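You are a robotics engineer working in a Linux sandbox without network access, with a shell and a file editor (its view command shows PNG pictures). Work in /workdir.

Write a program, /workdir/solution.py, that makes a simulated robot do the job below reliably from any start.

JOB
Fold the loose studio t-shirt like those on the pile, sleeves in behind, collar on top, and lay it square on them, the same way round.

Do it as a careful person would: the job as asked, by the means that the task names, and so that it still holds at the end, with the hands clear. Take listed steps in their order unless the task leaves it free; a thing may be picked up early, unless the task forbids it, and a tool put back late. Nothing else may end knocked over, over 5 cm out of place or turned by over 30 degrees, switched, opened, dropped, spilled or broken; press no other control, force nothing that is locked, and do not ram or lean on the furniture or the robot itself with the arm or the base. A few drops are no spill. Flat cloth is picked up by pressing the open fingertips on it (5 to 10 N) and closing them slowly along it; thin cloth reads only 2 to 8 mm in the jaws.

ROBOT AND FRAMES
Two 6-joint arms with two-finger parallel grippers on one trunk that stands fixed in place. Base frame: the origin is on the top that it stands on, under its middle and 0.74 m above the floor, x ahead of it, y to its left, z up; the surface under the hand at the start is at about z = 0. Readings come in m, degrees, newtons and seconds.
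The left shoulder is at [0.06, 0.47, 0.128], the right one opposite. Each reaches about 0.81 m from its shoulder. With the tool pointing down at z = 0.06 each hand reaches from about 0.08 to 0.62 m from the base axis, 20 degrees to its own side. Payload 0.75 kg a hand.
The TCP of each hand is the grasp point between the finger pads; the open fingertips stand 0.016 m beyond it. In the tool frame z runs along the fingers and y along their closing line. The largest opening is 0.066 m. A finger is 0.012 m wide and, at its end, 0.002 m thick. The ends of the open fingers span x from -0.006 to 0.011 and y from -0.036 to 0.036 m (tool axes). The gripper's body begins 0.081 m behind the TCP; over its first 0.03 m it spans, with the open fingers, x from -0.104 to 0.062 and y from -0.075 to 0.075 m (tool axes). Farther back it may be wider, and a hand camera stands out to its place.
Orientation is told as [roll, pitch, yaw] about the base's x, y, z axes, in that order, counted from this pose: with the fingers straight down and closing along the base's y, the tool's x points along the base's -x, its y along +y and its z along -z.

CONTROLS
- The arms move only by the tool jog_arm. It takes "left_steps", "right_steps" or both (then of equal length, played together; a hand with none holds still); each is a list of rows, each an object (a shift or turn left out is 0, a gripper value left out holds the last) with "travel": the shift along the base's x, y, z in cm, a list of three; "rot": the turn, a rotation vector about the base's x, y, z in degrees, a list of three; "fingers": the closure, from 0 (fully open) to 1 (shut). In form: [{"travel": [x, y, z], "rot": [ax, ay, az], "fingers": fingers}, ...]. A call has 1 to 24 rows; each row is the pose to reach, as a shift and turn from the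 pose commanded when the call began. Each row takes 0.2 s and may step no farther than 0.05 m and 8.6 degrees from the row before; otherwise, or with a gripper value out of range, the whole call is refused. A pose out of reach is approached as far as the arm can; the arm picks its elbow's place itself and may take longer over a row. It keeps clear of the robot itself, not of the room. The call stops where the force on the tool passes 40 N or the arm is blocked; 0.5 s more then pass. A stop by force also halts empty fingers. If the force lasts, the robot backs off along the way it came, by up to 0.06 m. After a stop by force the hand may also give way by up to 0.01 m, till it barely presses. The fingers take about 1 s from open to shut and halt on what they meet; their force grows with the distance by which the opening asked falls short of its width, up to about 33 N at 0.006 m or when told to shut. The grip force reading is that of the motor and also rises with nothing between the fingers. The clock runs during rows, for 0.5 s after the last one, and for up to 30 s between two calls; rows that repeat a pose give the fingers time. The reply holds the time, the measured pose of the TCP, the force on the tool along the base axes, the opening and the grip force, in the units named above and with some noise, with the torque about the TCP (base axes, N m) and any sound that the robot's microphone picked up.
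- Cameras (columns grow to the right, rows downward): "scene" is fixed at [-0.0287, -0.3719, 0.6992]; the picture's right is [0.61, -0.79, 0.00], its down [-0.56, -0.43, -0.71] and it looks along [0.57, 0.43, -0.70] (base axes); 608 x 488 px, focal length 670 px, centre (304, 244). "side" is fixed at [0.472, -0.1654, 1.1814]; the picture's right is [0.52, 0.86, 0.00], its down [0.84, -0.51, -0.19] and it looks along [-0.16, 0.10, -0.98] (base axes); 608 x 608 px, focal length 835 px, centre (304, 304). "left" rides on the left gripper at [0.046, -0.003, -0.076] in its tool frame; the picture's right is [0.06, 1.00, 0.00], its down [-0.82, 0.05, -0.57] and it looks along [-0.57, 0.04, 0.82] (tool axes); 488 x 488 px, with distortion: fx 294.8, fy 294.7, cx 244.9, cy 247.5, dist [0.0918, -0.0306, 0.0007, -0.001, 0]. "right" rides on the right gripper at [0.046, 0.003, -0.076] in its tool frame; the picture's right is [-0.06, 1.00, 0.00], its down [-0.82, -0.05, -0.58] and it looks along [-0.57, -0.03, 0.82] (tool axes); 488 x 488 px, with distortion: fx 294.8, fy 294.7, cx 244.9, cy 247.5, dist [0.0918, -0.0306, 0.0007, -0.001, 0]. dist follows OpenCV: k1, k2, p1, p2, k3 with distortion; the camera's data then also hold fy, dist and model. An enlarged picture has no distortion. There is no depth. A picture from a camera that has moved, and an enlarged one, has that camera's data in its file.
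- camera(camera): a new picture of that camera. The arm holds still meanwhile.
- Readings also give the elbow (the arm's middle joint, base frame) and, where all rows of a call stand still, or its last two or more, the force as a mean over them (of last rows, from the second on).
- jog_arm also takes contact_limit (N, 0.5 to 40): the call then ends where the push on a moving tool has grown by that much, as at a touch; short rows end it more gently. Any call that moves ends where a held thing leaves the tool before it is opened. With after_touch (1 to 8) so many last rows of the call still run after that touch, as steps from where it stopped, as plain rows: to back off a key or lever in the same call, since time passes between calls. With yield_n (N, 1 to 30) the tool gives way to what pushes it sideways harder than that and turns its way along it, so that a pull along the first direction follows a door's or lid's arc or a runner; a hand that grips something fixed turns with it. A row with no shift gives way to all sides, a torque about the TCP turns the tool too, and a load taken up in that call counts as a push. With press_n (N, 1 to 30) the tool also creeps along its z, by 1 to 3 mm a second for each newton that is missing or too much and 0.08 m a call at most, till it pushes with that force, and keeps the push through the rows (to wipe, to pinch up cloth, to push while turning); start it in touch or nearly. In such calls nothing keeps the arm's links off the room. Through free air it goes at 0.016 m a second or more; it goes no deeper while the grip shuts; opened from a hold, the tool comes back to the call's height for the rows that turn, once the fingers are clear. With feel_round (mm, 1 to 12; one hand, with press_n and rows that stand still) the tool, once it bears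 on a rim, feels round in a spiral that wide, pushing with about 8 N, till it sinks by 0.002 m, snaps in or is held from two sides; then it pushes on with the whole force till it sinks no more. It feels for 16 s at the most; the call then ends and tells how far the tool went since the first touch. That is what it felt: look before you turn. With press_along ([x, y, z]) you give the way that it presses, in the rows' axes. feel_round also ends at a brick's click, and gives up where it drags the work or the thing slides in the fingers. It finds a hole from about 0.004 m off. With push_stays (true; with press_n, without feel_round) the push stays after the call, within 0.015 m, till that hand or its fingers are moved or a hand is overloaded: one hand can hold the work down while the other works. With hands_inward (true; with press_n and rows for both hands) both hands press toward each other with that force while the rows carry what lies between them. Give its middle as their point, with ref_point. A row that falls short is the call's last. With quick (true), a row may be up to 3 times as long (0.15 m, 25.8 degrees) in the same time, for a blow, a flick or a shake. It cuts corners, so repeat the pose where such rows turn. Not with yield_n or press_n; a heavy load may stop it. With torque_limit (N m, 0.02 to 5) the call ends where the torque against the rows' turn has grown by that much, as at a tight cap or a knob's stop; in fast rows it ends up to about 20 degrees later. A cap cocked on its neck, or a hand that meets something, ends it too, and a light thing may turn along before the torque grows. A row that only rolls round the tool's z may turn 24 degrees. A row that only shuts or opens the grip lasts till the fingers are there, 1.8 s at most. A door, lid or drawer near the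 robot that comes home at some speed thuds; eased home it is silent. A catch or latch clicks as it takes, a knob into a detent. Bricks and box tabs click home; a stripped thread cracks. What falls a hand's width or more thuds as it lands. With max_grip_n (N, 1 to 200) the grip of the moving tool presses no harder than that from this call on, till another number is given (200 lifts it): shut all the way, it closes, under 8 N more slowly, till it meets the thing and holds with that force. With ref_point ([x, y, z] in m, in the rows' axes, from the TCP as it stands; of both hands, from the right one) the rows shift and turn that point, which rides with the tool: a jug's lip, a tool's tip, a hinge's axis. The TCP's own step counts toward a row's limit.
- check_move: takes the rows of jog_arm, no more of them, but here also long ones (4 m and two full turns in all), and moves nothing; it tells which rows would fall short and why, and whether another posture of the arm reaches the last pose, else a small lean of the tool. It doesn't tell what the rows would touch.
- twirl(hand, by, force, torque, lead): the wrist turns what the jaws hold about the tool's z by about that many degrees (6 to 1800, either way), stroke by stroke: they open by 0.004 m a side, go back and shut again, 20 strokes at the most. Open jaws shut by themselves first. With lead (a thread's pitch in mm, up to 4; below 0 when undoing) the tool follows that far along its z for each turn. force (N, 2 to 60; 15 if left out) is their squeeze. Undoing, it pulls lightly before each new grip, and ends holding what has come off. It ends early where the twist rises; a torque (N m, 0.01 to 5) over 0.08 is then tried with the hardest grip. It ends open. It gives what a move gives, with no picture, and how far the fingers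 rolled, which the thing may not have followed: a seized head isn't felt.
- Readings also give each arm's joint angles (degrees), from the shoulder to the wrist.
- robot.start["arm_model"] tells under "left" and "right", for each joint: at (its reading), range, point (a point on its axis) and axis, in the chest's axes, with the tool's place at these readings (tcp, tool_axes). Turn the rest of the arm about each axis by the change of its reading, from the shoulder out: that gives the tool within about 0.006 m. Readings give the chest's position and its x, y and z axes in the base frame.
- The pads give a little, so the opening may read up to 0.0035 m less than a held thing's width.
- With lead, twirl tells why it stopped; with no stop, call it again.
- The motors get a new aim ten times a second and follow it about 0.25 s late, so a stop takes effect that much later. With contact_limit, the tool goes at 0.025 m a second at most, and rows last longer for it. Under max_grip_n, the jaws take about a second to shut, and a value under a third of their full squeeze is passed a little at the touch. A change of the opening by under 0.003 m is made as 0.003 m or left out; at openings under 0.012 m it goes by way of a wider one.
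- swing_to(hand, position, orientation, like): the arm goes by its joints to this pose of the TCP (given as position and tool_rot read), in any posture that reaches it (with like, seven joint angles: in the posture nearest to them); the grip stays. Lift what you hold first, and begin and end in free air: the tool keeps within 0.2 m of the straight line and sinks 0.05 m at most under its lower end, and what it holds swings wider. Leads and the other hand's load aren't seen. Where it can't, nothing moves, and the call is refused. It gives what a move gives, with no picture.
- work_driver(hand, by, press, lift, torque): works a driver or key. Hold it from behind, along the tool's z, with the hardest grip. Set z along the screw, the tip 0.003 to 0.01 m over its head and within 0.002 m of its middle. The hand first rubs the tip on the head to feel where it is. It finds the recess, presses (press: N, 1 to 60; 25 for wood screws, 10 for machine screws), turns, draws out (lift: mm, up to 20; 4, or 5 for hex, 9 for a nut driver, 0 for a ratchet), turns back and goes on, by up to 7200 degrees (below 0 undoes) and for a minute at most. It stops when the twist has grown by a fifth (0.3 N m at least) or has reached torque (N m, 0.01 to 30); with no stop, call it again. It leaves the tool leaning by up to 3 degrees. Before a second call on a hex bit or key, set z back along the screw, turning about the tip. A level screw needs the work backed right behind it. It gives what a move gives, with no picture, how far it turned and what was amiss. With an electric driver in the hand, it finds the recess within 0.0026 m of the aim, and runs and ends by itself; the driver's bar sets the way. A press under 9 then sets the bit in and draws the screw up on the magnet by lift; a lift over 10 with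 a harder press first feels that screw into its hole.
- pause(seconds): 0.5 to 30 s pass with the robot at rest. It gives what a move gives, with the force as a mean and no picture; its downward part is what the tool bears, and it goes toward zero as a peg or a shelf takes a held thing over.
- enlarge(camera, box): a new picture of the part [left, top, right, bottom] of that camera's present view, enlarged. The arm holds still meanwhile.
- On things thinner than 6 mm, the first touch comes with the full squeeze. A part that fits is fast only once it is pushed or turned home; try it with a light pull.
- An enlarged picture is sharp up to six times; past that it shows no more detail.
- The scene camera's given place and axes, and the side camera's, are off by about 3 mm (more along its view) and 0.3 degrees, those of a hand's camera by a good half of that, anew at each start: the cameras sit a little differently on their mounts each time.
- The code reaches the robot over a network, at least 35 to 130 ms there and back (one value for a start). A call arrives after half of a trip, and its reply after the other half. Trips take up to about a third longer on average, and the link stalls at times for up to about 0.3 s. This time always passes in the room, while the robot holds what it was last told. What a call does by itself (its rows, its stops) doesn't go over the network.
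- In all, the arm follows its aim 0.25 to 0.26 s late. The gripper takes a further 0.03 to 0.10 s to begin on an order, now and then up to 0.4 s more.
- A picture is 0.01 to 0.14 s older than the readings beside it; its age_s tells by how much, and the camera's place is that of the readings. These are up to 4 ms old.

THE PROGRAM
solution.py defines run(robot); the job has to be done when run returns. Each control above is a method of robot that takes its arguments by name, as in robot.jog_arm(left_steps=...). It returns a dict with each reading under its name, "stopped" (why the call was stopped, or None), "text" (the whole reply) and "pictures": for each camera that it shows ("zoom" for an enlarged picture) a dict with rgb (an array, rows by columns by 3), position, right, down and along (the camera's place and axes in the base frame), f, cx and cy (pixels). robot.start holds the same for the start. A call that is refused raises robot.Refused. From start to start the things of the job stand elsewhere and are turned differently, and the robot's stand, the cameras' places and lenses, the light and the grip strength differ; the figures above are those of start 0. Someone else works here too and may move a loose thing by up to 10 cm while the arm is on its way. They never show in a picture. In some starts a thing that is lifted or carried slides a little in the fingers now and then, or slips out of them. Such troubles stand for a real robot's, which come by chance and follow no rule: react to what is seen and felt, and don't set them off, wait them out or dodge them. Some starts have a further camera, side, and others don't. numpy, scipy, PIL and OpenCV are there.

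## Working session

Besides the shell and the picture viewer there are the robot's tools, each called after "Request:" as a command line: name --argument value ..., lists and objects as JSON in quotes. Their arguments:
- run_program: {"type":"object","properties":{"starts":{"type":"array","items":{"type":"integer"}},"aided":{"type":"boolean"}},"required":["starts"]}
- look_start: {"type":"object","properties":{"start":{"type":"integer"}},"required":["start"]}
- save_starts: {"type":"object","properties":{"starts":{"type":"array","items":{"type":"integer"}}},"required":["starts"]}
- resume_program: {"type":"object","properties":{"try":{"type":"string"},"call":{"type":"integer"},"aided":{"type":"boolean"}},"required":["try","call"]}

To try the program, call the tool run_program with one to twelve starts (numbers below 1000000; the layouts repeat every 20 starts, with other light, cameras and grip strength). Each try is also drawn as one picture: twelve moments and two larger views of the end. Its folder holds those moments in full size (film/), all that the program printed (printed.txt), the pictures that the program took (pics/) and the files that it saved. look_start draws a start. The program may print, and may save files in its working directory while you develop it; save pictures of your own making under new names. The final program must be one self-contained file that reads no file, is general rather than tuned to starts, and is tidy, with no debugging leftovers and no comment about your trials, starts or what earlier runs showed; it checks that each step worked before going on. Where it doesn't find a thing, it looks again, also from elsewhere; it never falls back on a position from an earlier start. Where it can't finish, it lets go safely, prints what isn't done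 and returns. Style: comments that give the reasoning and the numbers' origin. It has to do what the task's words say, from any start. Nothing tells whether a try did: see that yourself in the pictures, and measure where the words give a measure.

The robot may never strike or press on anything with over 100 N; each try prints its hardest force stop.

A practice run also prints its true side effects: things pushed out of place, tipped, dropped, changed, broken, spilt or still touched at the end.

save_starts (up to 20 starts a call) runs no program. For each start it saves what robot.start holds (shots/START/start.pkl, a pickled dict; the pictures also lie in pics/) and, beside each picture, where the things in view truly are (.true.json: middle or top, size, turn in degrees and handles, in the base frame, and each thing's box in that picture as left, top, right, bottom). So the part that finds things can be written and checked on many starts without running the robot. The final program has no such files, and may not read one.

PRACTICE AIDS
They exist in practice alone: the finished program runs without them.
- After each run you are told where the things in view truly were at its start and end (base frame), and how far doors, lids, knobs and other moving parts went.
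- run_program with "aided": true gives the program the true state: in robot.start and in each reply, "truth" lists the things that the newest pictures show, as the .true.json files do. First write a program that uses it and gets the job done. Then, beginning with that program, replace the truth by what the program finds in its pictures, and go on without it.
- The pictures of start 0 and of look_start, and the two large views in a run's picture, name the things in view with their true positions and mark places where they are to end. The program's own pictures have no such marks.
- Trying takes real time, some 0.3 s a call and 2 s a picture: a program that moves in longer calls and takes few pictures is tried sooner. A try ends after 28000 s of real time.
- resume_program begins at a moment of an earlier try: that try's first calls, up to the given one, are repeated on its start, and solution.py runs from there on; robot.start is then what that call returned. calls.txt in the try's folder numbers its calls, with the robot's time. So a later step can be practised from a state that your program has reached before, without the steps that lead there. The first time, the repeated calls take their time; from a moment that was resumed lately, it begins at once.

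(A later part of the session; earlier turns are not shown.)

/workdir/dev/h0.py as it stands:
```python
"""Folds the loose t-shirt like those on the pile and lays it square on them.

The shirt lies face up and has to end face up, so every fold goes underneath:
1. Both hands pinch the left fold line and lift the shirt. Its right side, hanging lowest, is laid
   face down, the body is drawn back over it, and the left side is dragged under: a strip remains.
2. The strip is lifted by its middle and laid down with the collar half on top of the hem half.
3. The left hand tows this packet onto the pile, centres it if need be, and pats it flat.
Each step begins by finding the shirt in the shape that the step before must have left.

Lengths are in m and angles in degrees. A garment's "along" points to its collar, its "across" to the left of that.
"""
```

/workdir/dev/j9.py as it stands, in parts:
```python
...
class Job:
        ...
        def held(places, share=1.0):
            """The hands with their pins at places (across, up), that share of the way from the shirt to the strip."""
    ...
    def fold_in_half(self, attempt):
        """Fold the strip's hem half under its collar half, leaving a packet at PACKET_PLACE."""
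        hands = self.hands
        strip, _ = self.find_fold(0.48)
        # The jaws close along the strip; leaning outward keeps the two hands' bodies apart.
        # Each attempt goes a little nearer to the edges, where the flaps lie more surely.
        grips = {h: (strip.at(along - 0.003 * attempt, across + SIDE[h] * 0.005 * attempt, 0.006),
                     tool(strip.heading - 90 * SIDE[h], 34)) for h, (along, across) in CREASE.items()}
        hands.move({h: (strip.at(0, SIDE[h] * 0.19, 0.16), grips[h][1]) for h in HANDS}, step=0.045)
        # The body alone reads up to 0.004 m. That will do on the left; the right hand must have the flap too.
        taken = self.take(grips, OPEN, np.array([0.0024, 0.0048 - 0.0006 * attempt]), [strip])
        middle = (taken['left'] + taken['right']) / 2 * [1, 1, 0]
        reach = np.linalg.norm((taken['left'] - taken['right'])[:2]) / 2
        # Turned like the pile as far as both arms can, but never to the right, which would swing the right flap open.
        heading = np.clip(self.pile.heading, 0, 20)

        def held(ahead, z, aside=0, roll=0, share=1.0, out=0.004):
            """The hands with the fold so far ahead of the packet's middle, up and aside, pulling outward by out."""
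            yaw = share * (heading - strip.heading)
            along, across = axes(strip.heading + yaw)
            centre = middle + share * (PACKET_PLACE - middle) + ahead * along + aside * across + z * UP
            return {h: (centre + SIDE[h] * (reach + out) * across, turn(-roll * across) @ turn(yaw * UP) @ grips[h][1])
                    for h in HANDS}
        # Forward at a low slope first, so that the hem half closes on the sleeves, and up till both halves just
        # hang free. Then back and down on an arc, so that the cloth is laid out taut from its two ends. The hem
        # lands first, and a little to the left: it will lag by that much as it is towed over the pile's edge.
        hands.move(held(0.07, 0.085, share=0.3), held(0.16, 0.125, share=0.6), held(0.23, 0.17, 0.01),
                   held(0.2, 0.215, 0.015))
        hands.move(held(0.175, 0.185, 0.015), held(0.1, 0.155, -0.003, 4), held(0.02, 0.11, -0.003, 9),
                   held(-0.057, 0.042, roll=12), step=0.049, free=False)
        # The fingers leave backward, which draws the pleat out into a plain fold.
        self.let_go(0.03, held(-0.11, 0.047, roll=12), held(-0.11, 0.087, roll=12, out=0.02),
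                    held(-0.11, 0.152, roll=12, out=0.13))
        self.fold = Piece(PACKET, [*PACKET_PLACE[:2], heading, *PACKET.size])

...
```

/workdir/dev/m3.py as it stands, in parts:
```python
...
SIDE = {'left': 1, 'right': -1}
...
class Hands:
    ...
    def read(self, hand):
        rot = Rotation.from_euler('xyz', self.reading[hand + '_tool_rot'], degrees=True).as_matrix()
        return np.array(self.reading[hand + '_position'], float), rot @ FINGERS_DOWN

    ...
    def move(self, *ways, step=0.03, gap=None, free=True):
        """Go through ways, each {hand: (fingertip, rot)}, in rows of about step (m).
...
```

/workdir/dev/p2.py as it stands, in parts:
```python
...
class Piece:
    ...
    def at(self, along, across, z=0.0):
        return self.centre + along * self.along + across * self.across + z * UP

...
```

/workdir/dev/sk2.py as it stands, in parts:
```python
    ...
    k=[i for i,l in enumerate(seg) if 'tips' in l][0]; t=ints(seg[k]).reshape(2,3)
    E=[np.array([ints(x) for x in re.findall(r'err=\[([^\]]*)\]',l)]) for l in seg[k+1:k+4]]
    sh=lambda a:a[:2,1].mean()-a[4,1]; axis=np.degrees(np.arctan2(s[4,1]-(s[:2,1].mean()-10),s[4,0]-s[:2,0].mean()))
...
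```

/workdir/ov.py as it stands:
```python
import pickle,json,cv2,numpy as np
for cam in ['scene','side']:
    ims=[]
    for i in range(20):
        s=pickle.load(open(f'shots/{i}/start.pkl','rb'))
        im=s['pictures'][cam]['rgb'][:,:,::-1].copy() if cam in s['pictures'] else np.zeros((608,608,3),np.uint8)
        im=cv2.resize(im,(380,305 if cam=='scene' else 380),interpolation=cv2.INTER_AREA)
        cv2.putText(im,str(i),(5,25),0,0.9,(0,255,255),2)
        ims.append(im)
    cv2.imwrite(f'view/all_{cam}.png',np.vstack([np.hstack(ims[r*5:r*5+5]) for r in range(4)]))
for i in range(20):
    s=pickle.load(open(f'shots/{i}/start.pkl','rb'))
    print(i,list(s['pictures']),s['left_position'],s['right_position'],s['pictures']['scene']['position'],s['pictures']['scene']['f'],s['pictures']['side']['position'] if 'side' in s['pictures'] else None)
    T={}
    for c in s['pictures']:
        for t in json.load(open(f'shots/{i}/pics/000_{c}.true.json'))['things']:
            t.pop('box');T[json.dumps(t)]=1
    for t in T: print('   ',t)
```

```bash
cd /workdir/dev; cp j9.py j10.py; python3 - <<'E'
s=open('j10.py').read()
s=s.replace('''        # The jaws close along the strip; leaning outward keeps the two hands' bodies apart.
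        # Each attempt goes a little nearer to the edges, where the flaps lie more surely.
        grips = {h: (strip.at(along - 0.003 * attempt, across + SIDE[h] * 0.005 * attempt, 0.006),
''','''        # The wider the strip has come out, the less of the right side lies under it.
        shift = -np.clip(0.6 * (strip.width - 0.153), -0.004, 0.008)
        # The jaws close along the strip; leaning outward keeps the two hands' bodies apart.
        # Each attempt goes a little nearer to the edges, where the flaps lie more surely.
        grips = {h: (strip.at(along - 0.003 * attempt, across + shift + SIDE[h] * 0.005 * attempt, 0.006),
''')
s=s.replace("roll=0, share=1.0, out=0.004):","roll=0, share=1.0, out=0.006):")
s=s.replace('''                   held(0.2, 0.215, 0.015))
''','''                   held(0.215, 0.225, 0.014))
        # The halt lets the hands learn their miss on the way down: one that is lower swings the hem off line.
        hands.move(held(0.195, 0.205, 0.014))
''').replace("hands.move(held(0.175, 0.185, 0.015), held(0.1, 0.155, -0.003, 4)","hands.move(held(0.175, 0.185, 0.014), held(0.1, 0.155, -0.003, 4)")
open('j10.py','w').write(s)
E
./mk.sh h0.py m3.py p2.py j10.py dbg1.py; OMP_NUM_THREADS=1 python3 fake2.py 0 2 10 12 | tr '\n' ' '
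```

```text
built
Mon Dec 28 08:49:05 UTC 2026
   drawn [-0.019  0.067] 17 0 122 2 109    drawn [-0.012  0.038] 9 10 124    drawn [-0.011  0.054] 6 12 122 
```

Request:
run_program --starts '[6060,6062,6066,6067,6068,6069,6070,6073,6075,6077,6078,6079]' --aided true

```text
start 6060: the program ran to its end; ended at 150 s after 103 calls; force stops 0; side effects: none; picture: runs/077_start6060/film.png
truly, at the start (base frame, m): blue studio t-shirt middle [0.431, -0.164, 0.002], its own corners (two of the hem, then the upper outer ends) [[0.192, -0.079, 0.002], [0.279, -0.367, 0.002], [0.595, -0.355, 0.003], [0.462, 0.086, 0.003]], the middle of its top edge [0.604, -0.112, 0.002], 100% lying open; folded blue t-shirt middle [0.231, 0.238, 0.03], turned -111.0 degrees; folded blue t-shirt middle [0.231, 0.229, 0.01], turned -114.0 degrees
truly, at the end (base frame, m): blue studio t-shirt middle [0.224, 0.244, 0.054], its own corners (two of the hem, then the upper outer ends) [[0.326, 0.24, 0.042], [0.31, 0.168, 0.051], [0.259, 0.295, 0.058], [0.253, 0.193, 0.055]], the middle of its top edge [0.304, 0.194, 0.054], 26% lying open; folded blue t-shirt middle [0.231, 0.238, 0.03], turned -111.0 degrees; folded blue t-shirt middle [0.231, 0.229, 0.01], turned -114.0 degrees
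pinch 0.003 0.004
pinch 0.0044 0.0042
S 382 153
pinch 0.0074 0.007
P 186 168
pinch 0.0108
seen [-94  88  95 -89]
seen [-94  87  87 -89]

start 6062: the program ran to its end; ended at 137 s after 82 calls; force stops 0; side effects: none; picture: runs/077_start6062/film.png
truly, at the start (base frame, m): blue studio t-shirt middle [0.302, -0.11, 0.002], its own corners (two of the hem, then the upper outer ends) [[0.106, 0.053, 0.002], [0.088, -0.248, 0.002], [0.388, -0.346, 0.003], [0.417, 0.113, 0.003]], the middle of its top edge [0.482, -0.121, 0.002], 100% lying open; folded blue t-shirt middle [0.308, 0.332, 0.03], turned -111.0 degrees; folded blue t-shirt middle [0.307, 0.323, 0.01], turned -113.0 degrees
truly, at the end (base frame, m): blue studio t-shirt middle [0.311, 0.327, 0.052], its own corners (two of the hem, then the upper outer ends) [[0.414, 0.315, 0.041], [0.39, 0.258, 0.05], [0.345, 0.344, 0.048], [0.34, 0.295, 0.052]], the middle of its top edge [0.395, 0.298, 0.06], 29% lying open; folded blue t-shirt middle [0.308, 0.332, 0.03], turned -111.0 degrees; folded blue t-shirt middle [0.307, 0.323, 0.01], turned -113.0 degrees; measuring jug middle [0.488, -0.72, 0.243], turned -90.0 degrees
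pinch 0.004 0.0036
S 383 162
pinch 0.0054 0.0081
P 183 186
pinch 0.008
seen [ -94  100   97 -104]
seen [ -94   99   87 -104]

start 6066: the program ran to its end; ended at 128 s after 82 calls; force stops 0; side effects: none; picture: runs/077_start6066/film.png
truly, at the start (base frame, m): blue studio t-shirt middle [0.32, -0.099, 0.002], its own corners (two of the hem, then the upper outer ends) [[0.107, 0.04, 0.002], [0.124, -0.261, 0.003], [0.434, -0.323, 0.003], [0.407, 0.137, 0.003]], the middle of its top edge [0.5, -0.088, 0.002], 100% lying open; folded blue t-shirt middle [0.148, 0.265, 0.03], turned -81.0 degrees; folded blue t-shirt middle [0.155, 0.263, 0.01], turned -84.0 degrees
truly, at the end (base frame, m): blue studio t-shirt middle [0.149, 0.25, 0.05], its own corners (two of the hem, then the upper outer ends) [[0.208, 0.266, 0.042], [0.258, 0.203, 0.048], [0.161, 0.274, 0.048], [0.173, 0.374, 0.001]], the middle of its top edge [0.236, 0.231, 0.048], 33% lying open; folded blue t-shirt middle [0.148, 0.266, 0.03], turned -81.0 degrees; folded blue t-shirt middle [0.155, 0.263, 0.01], turned -84.0 degrees
pinch 0.0037 0.004
S 383 161
pinch 0.0085 0.0085
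P 182 237
pinch 0.0073
seen [-103   87  118 -102]
seen [-103   86  105 -101]

start 6067: the program ran to its end; ended at 150 s after 103 calls; force stops 0; side effects: none; picture: runs/077_start6067/film.png
truly, at the start (base frame, m): blue studio t-shirt middle [0.412, -0.194, 0.002], its own corners (two of the hem, then the upper outer ends) [[0.19, -0.07, 0.002], [0.227, -0.369, 0.002], [0.54, -0.41, 0.003], [0.483, 0.046, 0.003]], the middle of its top edge [0.591, -0.172, 0.002], 100% lying open; folded blue t-shirt middle [0.419, 0.239, 0.03], turned -92.0 degrees; folded blue t-shirt middle [0.425, 0.232, 0.01], turned -95.0 degrees
truly, at the end (base frame, m): blue studio t-shirt middle [0.412, 0.243, 0.052], its own corners (two of the hem, then the upper outer ends) [[0.512, 0.292, 0.046], [0.511, 0.198, 0.05], [0.446, 0.281, 0.05], [0.434, 0.182, 0.055]], the middle of its top edge [0.505, 0.231, 0.048], 27% lying open; folded blue t-shirt middle [0.419, 0.24, 0.03], turned -93.0 degrees; folded blue t-shirt middle [0.425, 0.233, 0.01], turned -95.0 degrees
pinch 0.002 0.0031
pinch 0.0035 0.0047
S 389 152
pinch 0.0066 0.0066
P 184 179
pinch 0.009
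seen [-94  94  96 -87]
seen [-94  97  98 -87]

start 6068: the program ran to its end; ended at 128 s after 82 calls; force stops 0; side effects: none; picture: runs/077_start6068/film.png
truly, at the start (base frame, m): blue studio t-shirt middle [0.369, -0.095, 0.002], its own corners (two of the hem, then the upper outer ends) [[0.148, 0.03, 0.002], [0.183, -0.269, 0.002], [0.496, -0.312, 0.003], [0.442, 0.145, 0.003]], the middle of its top edge [0.548, -0.074, 0.002], 100% lying open; folded blue t-shirt middle [0.274, 0.321, 0.03], turned -95.0 degrees; folded blue t-shirt middle [0.279, 0.314, 0.01], turned -97.0 degrees
truly, at the end (base frame, m): blue studio t-shirt middle [0.257, 0.328, 0.053], its own corners (two of the hem, then the upper outer ends) [[0.365, 0.381, 0.055], [0.363, 0.274, 0.05], [0.276, 0.373, 0.06], [0.281, 0.281, 0.054]], the middle of its top edge [0.343, 0.307, 0.047], 27% lying open; folded blue t-shirt middle [0.274, 0.321, 0.03], turned -95.0 degrees; folded blue t-shirt middle [0.279, 0.314, 0.01], turned -97.0 degrees
pinch 0.0046 0.0046
S 384 154
pinch 0.0089 0.0082
P 190 176
pinch 0.0098
seen [-88  77  99 -82]
seen [-91  75  97 -82]

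start 6069: the program ran to its end; ended at 150 s after 103 calls; force stops 0; side effects: none; picture: runs/077_start6069/film.png
truly, at the start (base frame, m): blue studio t-shirt middle [0.426, -0.149, 0.002], its own corners (two of the hem, then the upper outer ends) [[0.196, -0.039, 0.002], [0.252, -0.335, 0.002], [0.568, -0.357, 0.003], [0.482, 0.096, 0.003]], the middle of its top edge [0.603, -0.116, 0.002], 100% lying open; folded blue t-shirt middle [0.37, 0.262, 0.03], turned -85.0 degrees; folded blue t-shirt middle [0.377, 0.257, 0.01], turned -87.0 degrees
truly, at the end (base frame, m): blue studio t-shirt middle [0.364, 0.263, 0.052], its own corners (two of the hem, then the upper outer ends) [[0.463, 0.292, 0.049], [0.477, 0.221, 0.041], [0.362, 0.326, 0.054], [0.401, 0.216, 0.055]], the middle of its top edge [0.452, 0.265, 0.048], 26% lying open; folded blue t-shirt middle [0.37, 0.262, 0.03], turned -85.0 degrees; folded blue t-shirt middle [0.377, 0.257, 0.01], turned -87.0 degrees
pinch 0.0031 0.0076
pinch 0.004 0.0038
S 390 150
pinch 0.0085 0.0074
P 191 156
pinch 0.0095
seen [-94  93  78 -86]
seen [-94  93  81 -87]

start 6070: the program ran to its end; ended at 161 s after 103 calls; force stops 0; side effects: none; picture: runs/077_start6070/film.png
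truly, at the start (base frame, m): blue studio t-shirt middle [0.42, -0.146, 0.002], its own corners (two of the hem, then the upper outer ends) [[0.193, -0.032, 0.002], [0.242, -0.328, 0.002], [0.557, -0.357, 0.003], [0.481, 0.097, 0.003]], the middle of its top edge [0.597, -0.116, 0.002], 100% lying open; folded blue t-shirt middle [0.24, 0.257, 0.03], turned -55.0 degrees; folded blue t-shirt middle [0.247, 0.251, 0.01], turned -58.0 degrees
truly, at the end (base frame, m): blue studio t-shirt middle [0.229, 0.255, 0.052], its own corners (two of the hem, then the upper outer ends) [[0.283, 0.36, 0.054], [0.347, 0.28, 0.054], [0.201, 0.3, 0.056], [0.282, 0.239, 0.056]], the middle of its top edge [0.304, 0.305, 0.048], 27% lying open; folded blue t-shirt middle [0.24, 0.257, 0.03], turned -55.0 degrees; folded blue t-shirt middle [0.247, 0.251, 0.01], turned -58.0 degrees
pinch 0.0019 0.0069
pinch 0.0042 0.004
S 384 152
pinch 0.0071 0.0073
P 194 164
pinch 0.0084
seen [-94  97  91 -82]
seen [-94  97  92 -80]

start 6073: the program ran to its end; ended at 150 s after 103 calls; force stops 0; side effects: none; picture: runs/077_start6073/film.png
truly, at the start (base frame, m): blue studio t-shirt middle [0.398, -0.153, 0.002], its own corners (two of the hem, then the upper outer ends) [[0.187, -0.01, 0.002], [0.199, -0.311, 0.002], [0.507, -0.379, 0.003], [0.49, 0.081, 0.003]], the middle of its top edge [0.578, -0.146, 0.002], 100% lying open; folded blue t-shirt middle [0.223, 0.242, 0.03], turned -113.0 degrees; folded blue t-shirt middle [0.222, 0.233, 0.01], turned -116.0 degrees
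truly, at the end (base frame, m): blue studio t-shirt middle [0.203, 0.241, 0.052], its own corners (two of the hem, then the upper outer ends) [[0.303, 0.213, 0.042], [0.285, 0.155, 0.051], [0.23, 0.284, 0.06], [0.213, 0.197, 0.055]], the middle of its top edge [0.276, 0.204, 0.059], 28% lying open; folded blue t-shirt middle [0.223, 0.242, 0.03], turned -113.0 degrees; folded blue t-shirt middle [0.222, 0.233, 0.01], turned -116.0 degrees
pinch 0.002 0.0055
pinch 0.0043 0.0036
S 384 159
pinch 0.0046 0.0068
P 191 199
pinch 0.0097
seen [-88  90  89 -97]
seen [-88  88  85 -97]

start 6075: the program ran to its end; ended at 122 s after 82 calls; force stops 0; side effects: none; picture: runs/077_start6075/film.png
truly, at the start (base frame, m): blue studio t-shirt middle [0.349, -0.095, 0.002], its own corners (two of the hem, then the upper outer ends) [[0.143, 0.054, 0.002], [0.145, -0.247, 0.002], [0.452, -0.324, 0.003], [0.448, 0.136, 0.003]], the middle of its top edge [0.529, -0.093, 0.002], 100% lying open; folded blue t-shirt middle [0.355, 0.353, 0.03], turned -117.0 degrees; folded blue t-shirt middle [0.352, 0.344, 0.01], turned -119.0 degrees
truly, at the end (base frame, m): blue studio t-shirt middle [0.342, 0.345, 0.052], its own corners (two of the hem, then the upper outer ends) [[0.413, 0.29, 0.042], [0.404, 0.247, 0.05], [0.374, 0.391, 0.063], [0.344, 0.297, 0.054]], the middle of its top edge [0.419, 0.301, 0.057], 29% lying open; folded blue t-shirt middle [0.355, 0.353, 0.03], turned -117.0 degrees; folded blue t-shirt middle [0.352, 0.344, 0.01], turned -119.0 degrees
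pinch 0.0043 0.0037
S 386 158
pinch 0.0043 0.0071
P 190 203
pinch 0.0105
seen [ -99   96   80 -116]
seen [-100   95   75 -114]

start 6077: the program ran to its end; ended at 125 s after 82 calls; force stops 0; side effects: none; picture: runs/077_start6077/film.png
truly, at the start (base frame, m): blue studio t-shirt middle [0.423, -0.089, 0.002], its own corners (two of the hem, then the upper outer ends) [[0.201, 0.035, 0.002], [0.237, -0.263, 0.002], [0.551, -0.306, 0.003], [0.495, 0.151, 0.003]], the middle of its top edge [0.602, -0.068, 0.002], 100% lying open; folded blue t-shirt middle [0.307, 0.305, 0.03], turned -94.0 degrees; folded blue t-shirt middle [0.312, 0.298, 0.01], turned -96.0 degrees
truly, at the end (base frame, m): blue studio t-shirt middle [0.299, 0.306, 0.052], its own corners (two of the hem, then the upper outer ends) [[0.4, 0.342, 0.044], [0.405, 0.251, 0.051], [0.312, 0.37, 0.053], [0.333, 0.267, 0.054]], the middle of its top edge [0.382, 0.298, 0.067], 27% lying open; folded blue t-shirt middle [0.307, 0.305, 0.03], turned -94.0 degrees; folded blue t-shirt middle [0.312, 0.298, 0.01], turned -96.0 degrees
pinch 0.003 0.003
S 382 152
pinch 0.0074 0.0063
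P 195 170
pinch 0.0107
seen [-91  93  91 -91]
seen [-89  94  94 -91]

start 6078: the program ran to its end; ended at 146 s after 101 calls; force stops 0; side effects: none; picture: runs/077_start6078/film.png
truly, at the start (base frame, m): blue studio t-shirt middle [0.457, -0.147, 0.002], its own corners (two of the hem, then the upper outer ends) [[0.243, -0.009, 0.002], [0.262, -0.31, 0.002], [0.572, -0.37, 0.003], [0.543, 0.089, 0.003]], the middle of its top edge [0.637, -0.135, 0.002], 100% lying open; folded blue t-shirt middle [0.277, 0.237, 0.03], turned -95.0 degrees; folded blue t-shirt middle [0.282, 0.23, 0.01], turned -97.0 degrees
truly, at the end (base frame, m): blue studio t-shirt middle [0.268, 0.241, 0.052], its own corners (two of the hem, then the upper outer ends) [[0.373, 0.265, 0.051], [0.366, 0.187, 0.046], [0.282, 0.307, 0.052], [0.302, 0.204, 0.06]], the middle of its top edge [0.363, 0.246, 0.05], 28% lying open; folded blue t-shirt middle [0.277, 0.237, 0.03], turned -95.0 degrees; folded blue t-shirt middle [0.282, 0.23, 0.01], turned -97.0 degrees
pinch 0.0055 0.0034
pinch 0.0046 0.0042
S 385 152
pinch 0.0082 0.0063
P 188 168
pinch 0.0086
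seen [ -90  100   91 -100]
seen [-90 101  94 -99]

start 6079: the program ran to its end; ended at 148 s after 101 calls; force stops 0; side effects: none; picture: runs/077_start6079/film.png
truly, at the start (base frame, m): blue studio t-shirt middle [0.433, -0.141, 0.002], its own corners (two of the hem, then the upper outer ends) [[0.216, -0.007, 0.002], [0.241, -0.307, 0.002], [0.552, -0.362, 0.003], [0.515, 0.097, 0.003]], the middle of its top edge [0.612, -0.126, 0.002], 100% lying open; folded blue t-shirt middle [0.299, 0.262, 0.03], turned -84.0 degrees; folded blue t-shirt middle [0.306, 0.259, 0.01], turned -87.0 degrees
truly, at the end (base frame, m): blue studio t-shirt middle [0.286, 0.264, 0.052], its own corners (two of the hem, then the upper outer ends) [[0.388, 0.322, 0.049], [0.398, 0.227, 0.048], [0.281, 0.329, 0.056], [0.326, 0.226, 0.055]], the middle of its top edge [0.372, 0.276, 0.05], 28% lying open; folded blue t-shirt middle [0.299, 0.262, 0.03], turned -84.0 degrees; folded blue t-shirt middle [0.306, 0.259, 0.01], turned -87.0 degrees
pinch 0.0027 0.0034
pinch 0.0041 0.0037
S 380 152
pinch 0.0078 0.0071
P 195 158
pinch 0.0082
seen [-90  89  91 -98]
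seen [-90  91  85 -97]
```

```bash
cd /workdir/dev; python3 sh2.py 077; sed 's/for l in seg\[k+1:k+4\]/for l in (seg[k+1],seg[k+3],seg[k+4])/' sk2.py > sk3.py; python3 sk3.py 077 | head -17;  OMP_NUM_THREADS=1 python3 rr.py 77 77 >/dev/null 2>&1; cp ../view/m.png ../view/m1.png; OMP_NUM_THREADS=1 python3 ov.py 077 6060,6062,6066,6067,6068,6069,6070,6073,6075,6077,6078,6079 0.15 left:-1:P
```

```text
077 6060  153   23   -2   72  -47  186  168   66  -17   76  -22   12   51  -22   78  -19   10   84  -15  -94   87   87  -89
077 6062  162    4  -21   36  -48  183  186   82  -35   24  -27   12   23  -39   25  -22   11   93   -1  -94   99   87 -104
077 6066  161   26  -11   59  -40  182  237  120  -19   46  170   19   39  -31   54  151   -2   81  -48 -103   86  105 -101
077 6067  152   12  -18   52  -65  184  179   59  -12   48  -54    6   61  -33   46  -53    6   86   -4  -94   97   98  -87
077 6068  154   18   -7   64  -51  190  176   72  -13   63  -40   21   76  -31   60  -31   19   70   -8  -91   75   97  -82
077 6069  150   23   -3   77  -55  191  156   37  -16   80  -47   20   26  -46   68  -45   17   82   -4  -94   93   81  -87
077 6070  152   34   -5   67  -41  194  164   63  -36   70  -36   19   57  -46   55  -42   18   80    3  -94   97   92  -80
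077 6073  159   26  -15   57  -47  191  199  122  -43   49  -41   32   19  -42   55  -31   24   64  -14  -88   88   85  -97
077 6075  158   26  -11   57  -52  190  203  105  -52   51  -51   21  -13  -55   59  -38    5   81  -17 -100   95   75 -114
077 6077  152   17   -8   63  -57  195  170   48  -41   67  -40   24   45  -45   67  -34   21   75   -2  -89   94   94  -91
077 6078  152   28   -1   62  -53  188  168   18  -35   61  -46    4   20  -58   54  -47    8   85   16  -90  101   94  -99
077 6079  152   48   -6   76  -52  195  158   65  -21   82  -41   25   44  -51   63  -45   21   74    6  -90   91   85  -97
      st |S W  hL   hR   cR   cL |P  L    W   hL   hR   cR   cL  h-n |E hL   hR   cR   cL  h-n neck x y | back front left right
    6070  155   24   -9   62  -51  189  180   71  -28   60  -23   18   37  -42   57  -21   13   80   -7  -93   92   90  -94
       6    4   11    6   11    7    4   22   30   13   16   59    8   23   10   13   53    8    7   15    4    7    8    9
077 6060    3    0   -8   -1    1    9    0   -1   -3   -1   -1    2    2   -1   -4
077 6062   21    2   -5    4    1    9    2   -2   -5   14    2    4  -10   29    6
077 6066   32    4   -5    9    0   11    7   -4   -3    9    1    4   -7    4   -8
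077 6067   16    3   -7    4   -2    2   -7   -1   -9    3   -2    6    1   20   10
077 6068   13   -3   -6    0    0    9    3   -3   -3    3    0   -2    3    7   -1
077 6069  -10    2   -7    0    2    9    0    1   -3   -4   -1    1   -2    0   -8
077 6070  -12   -1   -6    0   -1    5   -7    3    0   -1    0    1   -1   -7   -8
077 6073   23    1   -7    2    0    6    3   -2   -7   -3   -2    1    5    7   -1
077 6075    8    1   -7   -2    1   10   -1   -2   -5    0   -1   -1    2    4   -1
077 6077  -12    2   -6    1    0    7    0   -1   -5   -6   -1    5    7    9    0
077 6078  -33    0   -6   -1    0    6   -9    4   -3   12   -1    2    0   -5   -1
077 6079  -10   -3   -5    3    0    5   -3   -1   -3   -7   -3    3    1  -17   -6
      st  shear | pinch L-R xyz | lifted | top | laid
corr      1.0  0.4  0.1  0.6 -0.1  0.3  0.7 -0.9 -0.4  0.2  0.4  0.1 -0.3  0.6  0.3
mean      3.2  0.7 -6.2  1.6  0.2  7.3 -1.0 -0.8 -4.1  1.6 -0.8  2.2  0.1  4.0 -1.8
sd       18.1  2.1  0.9  2.9  1.0  2.5  4.5  2.2  2.2  6.6  1.3  2.3  4.5 11.5  5.4
[10] [0.64 2.15] sd 19.3
```

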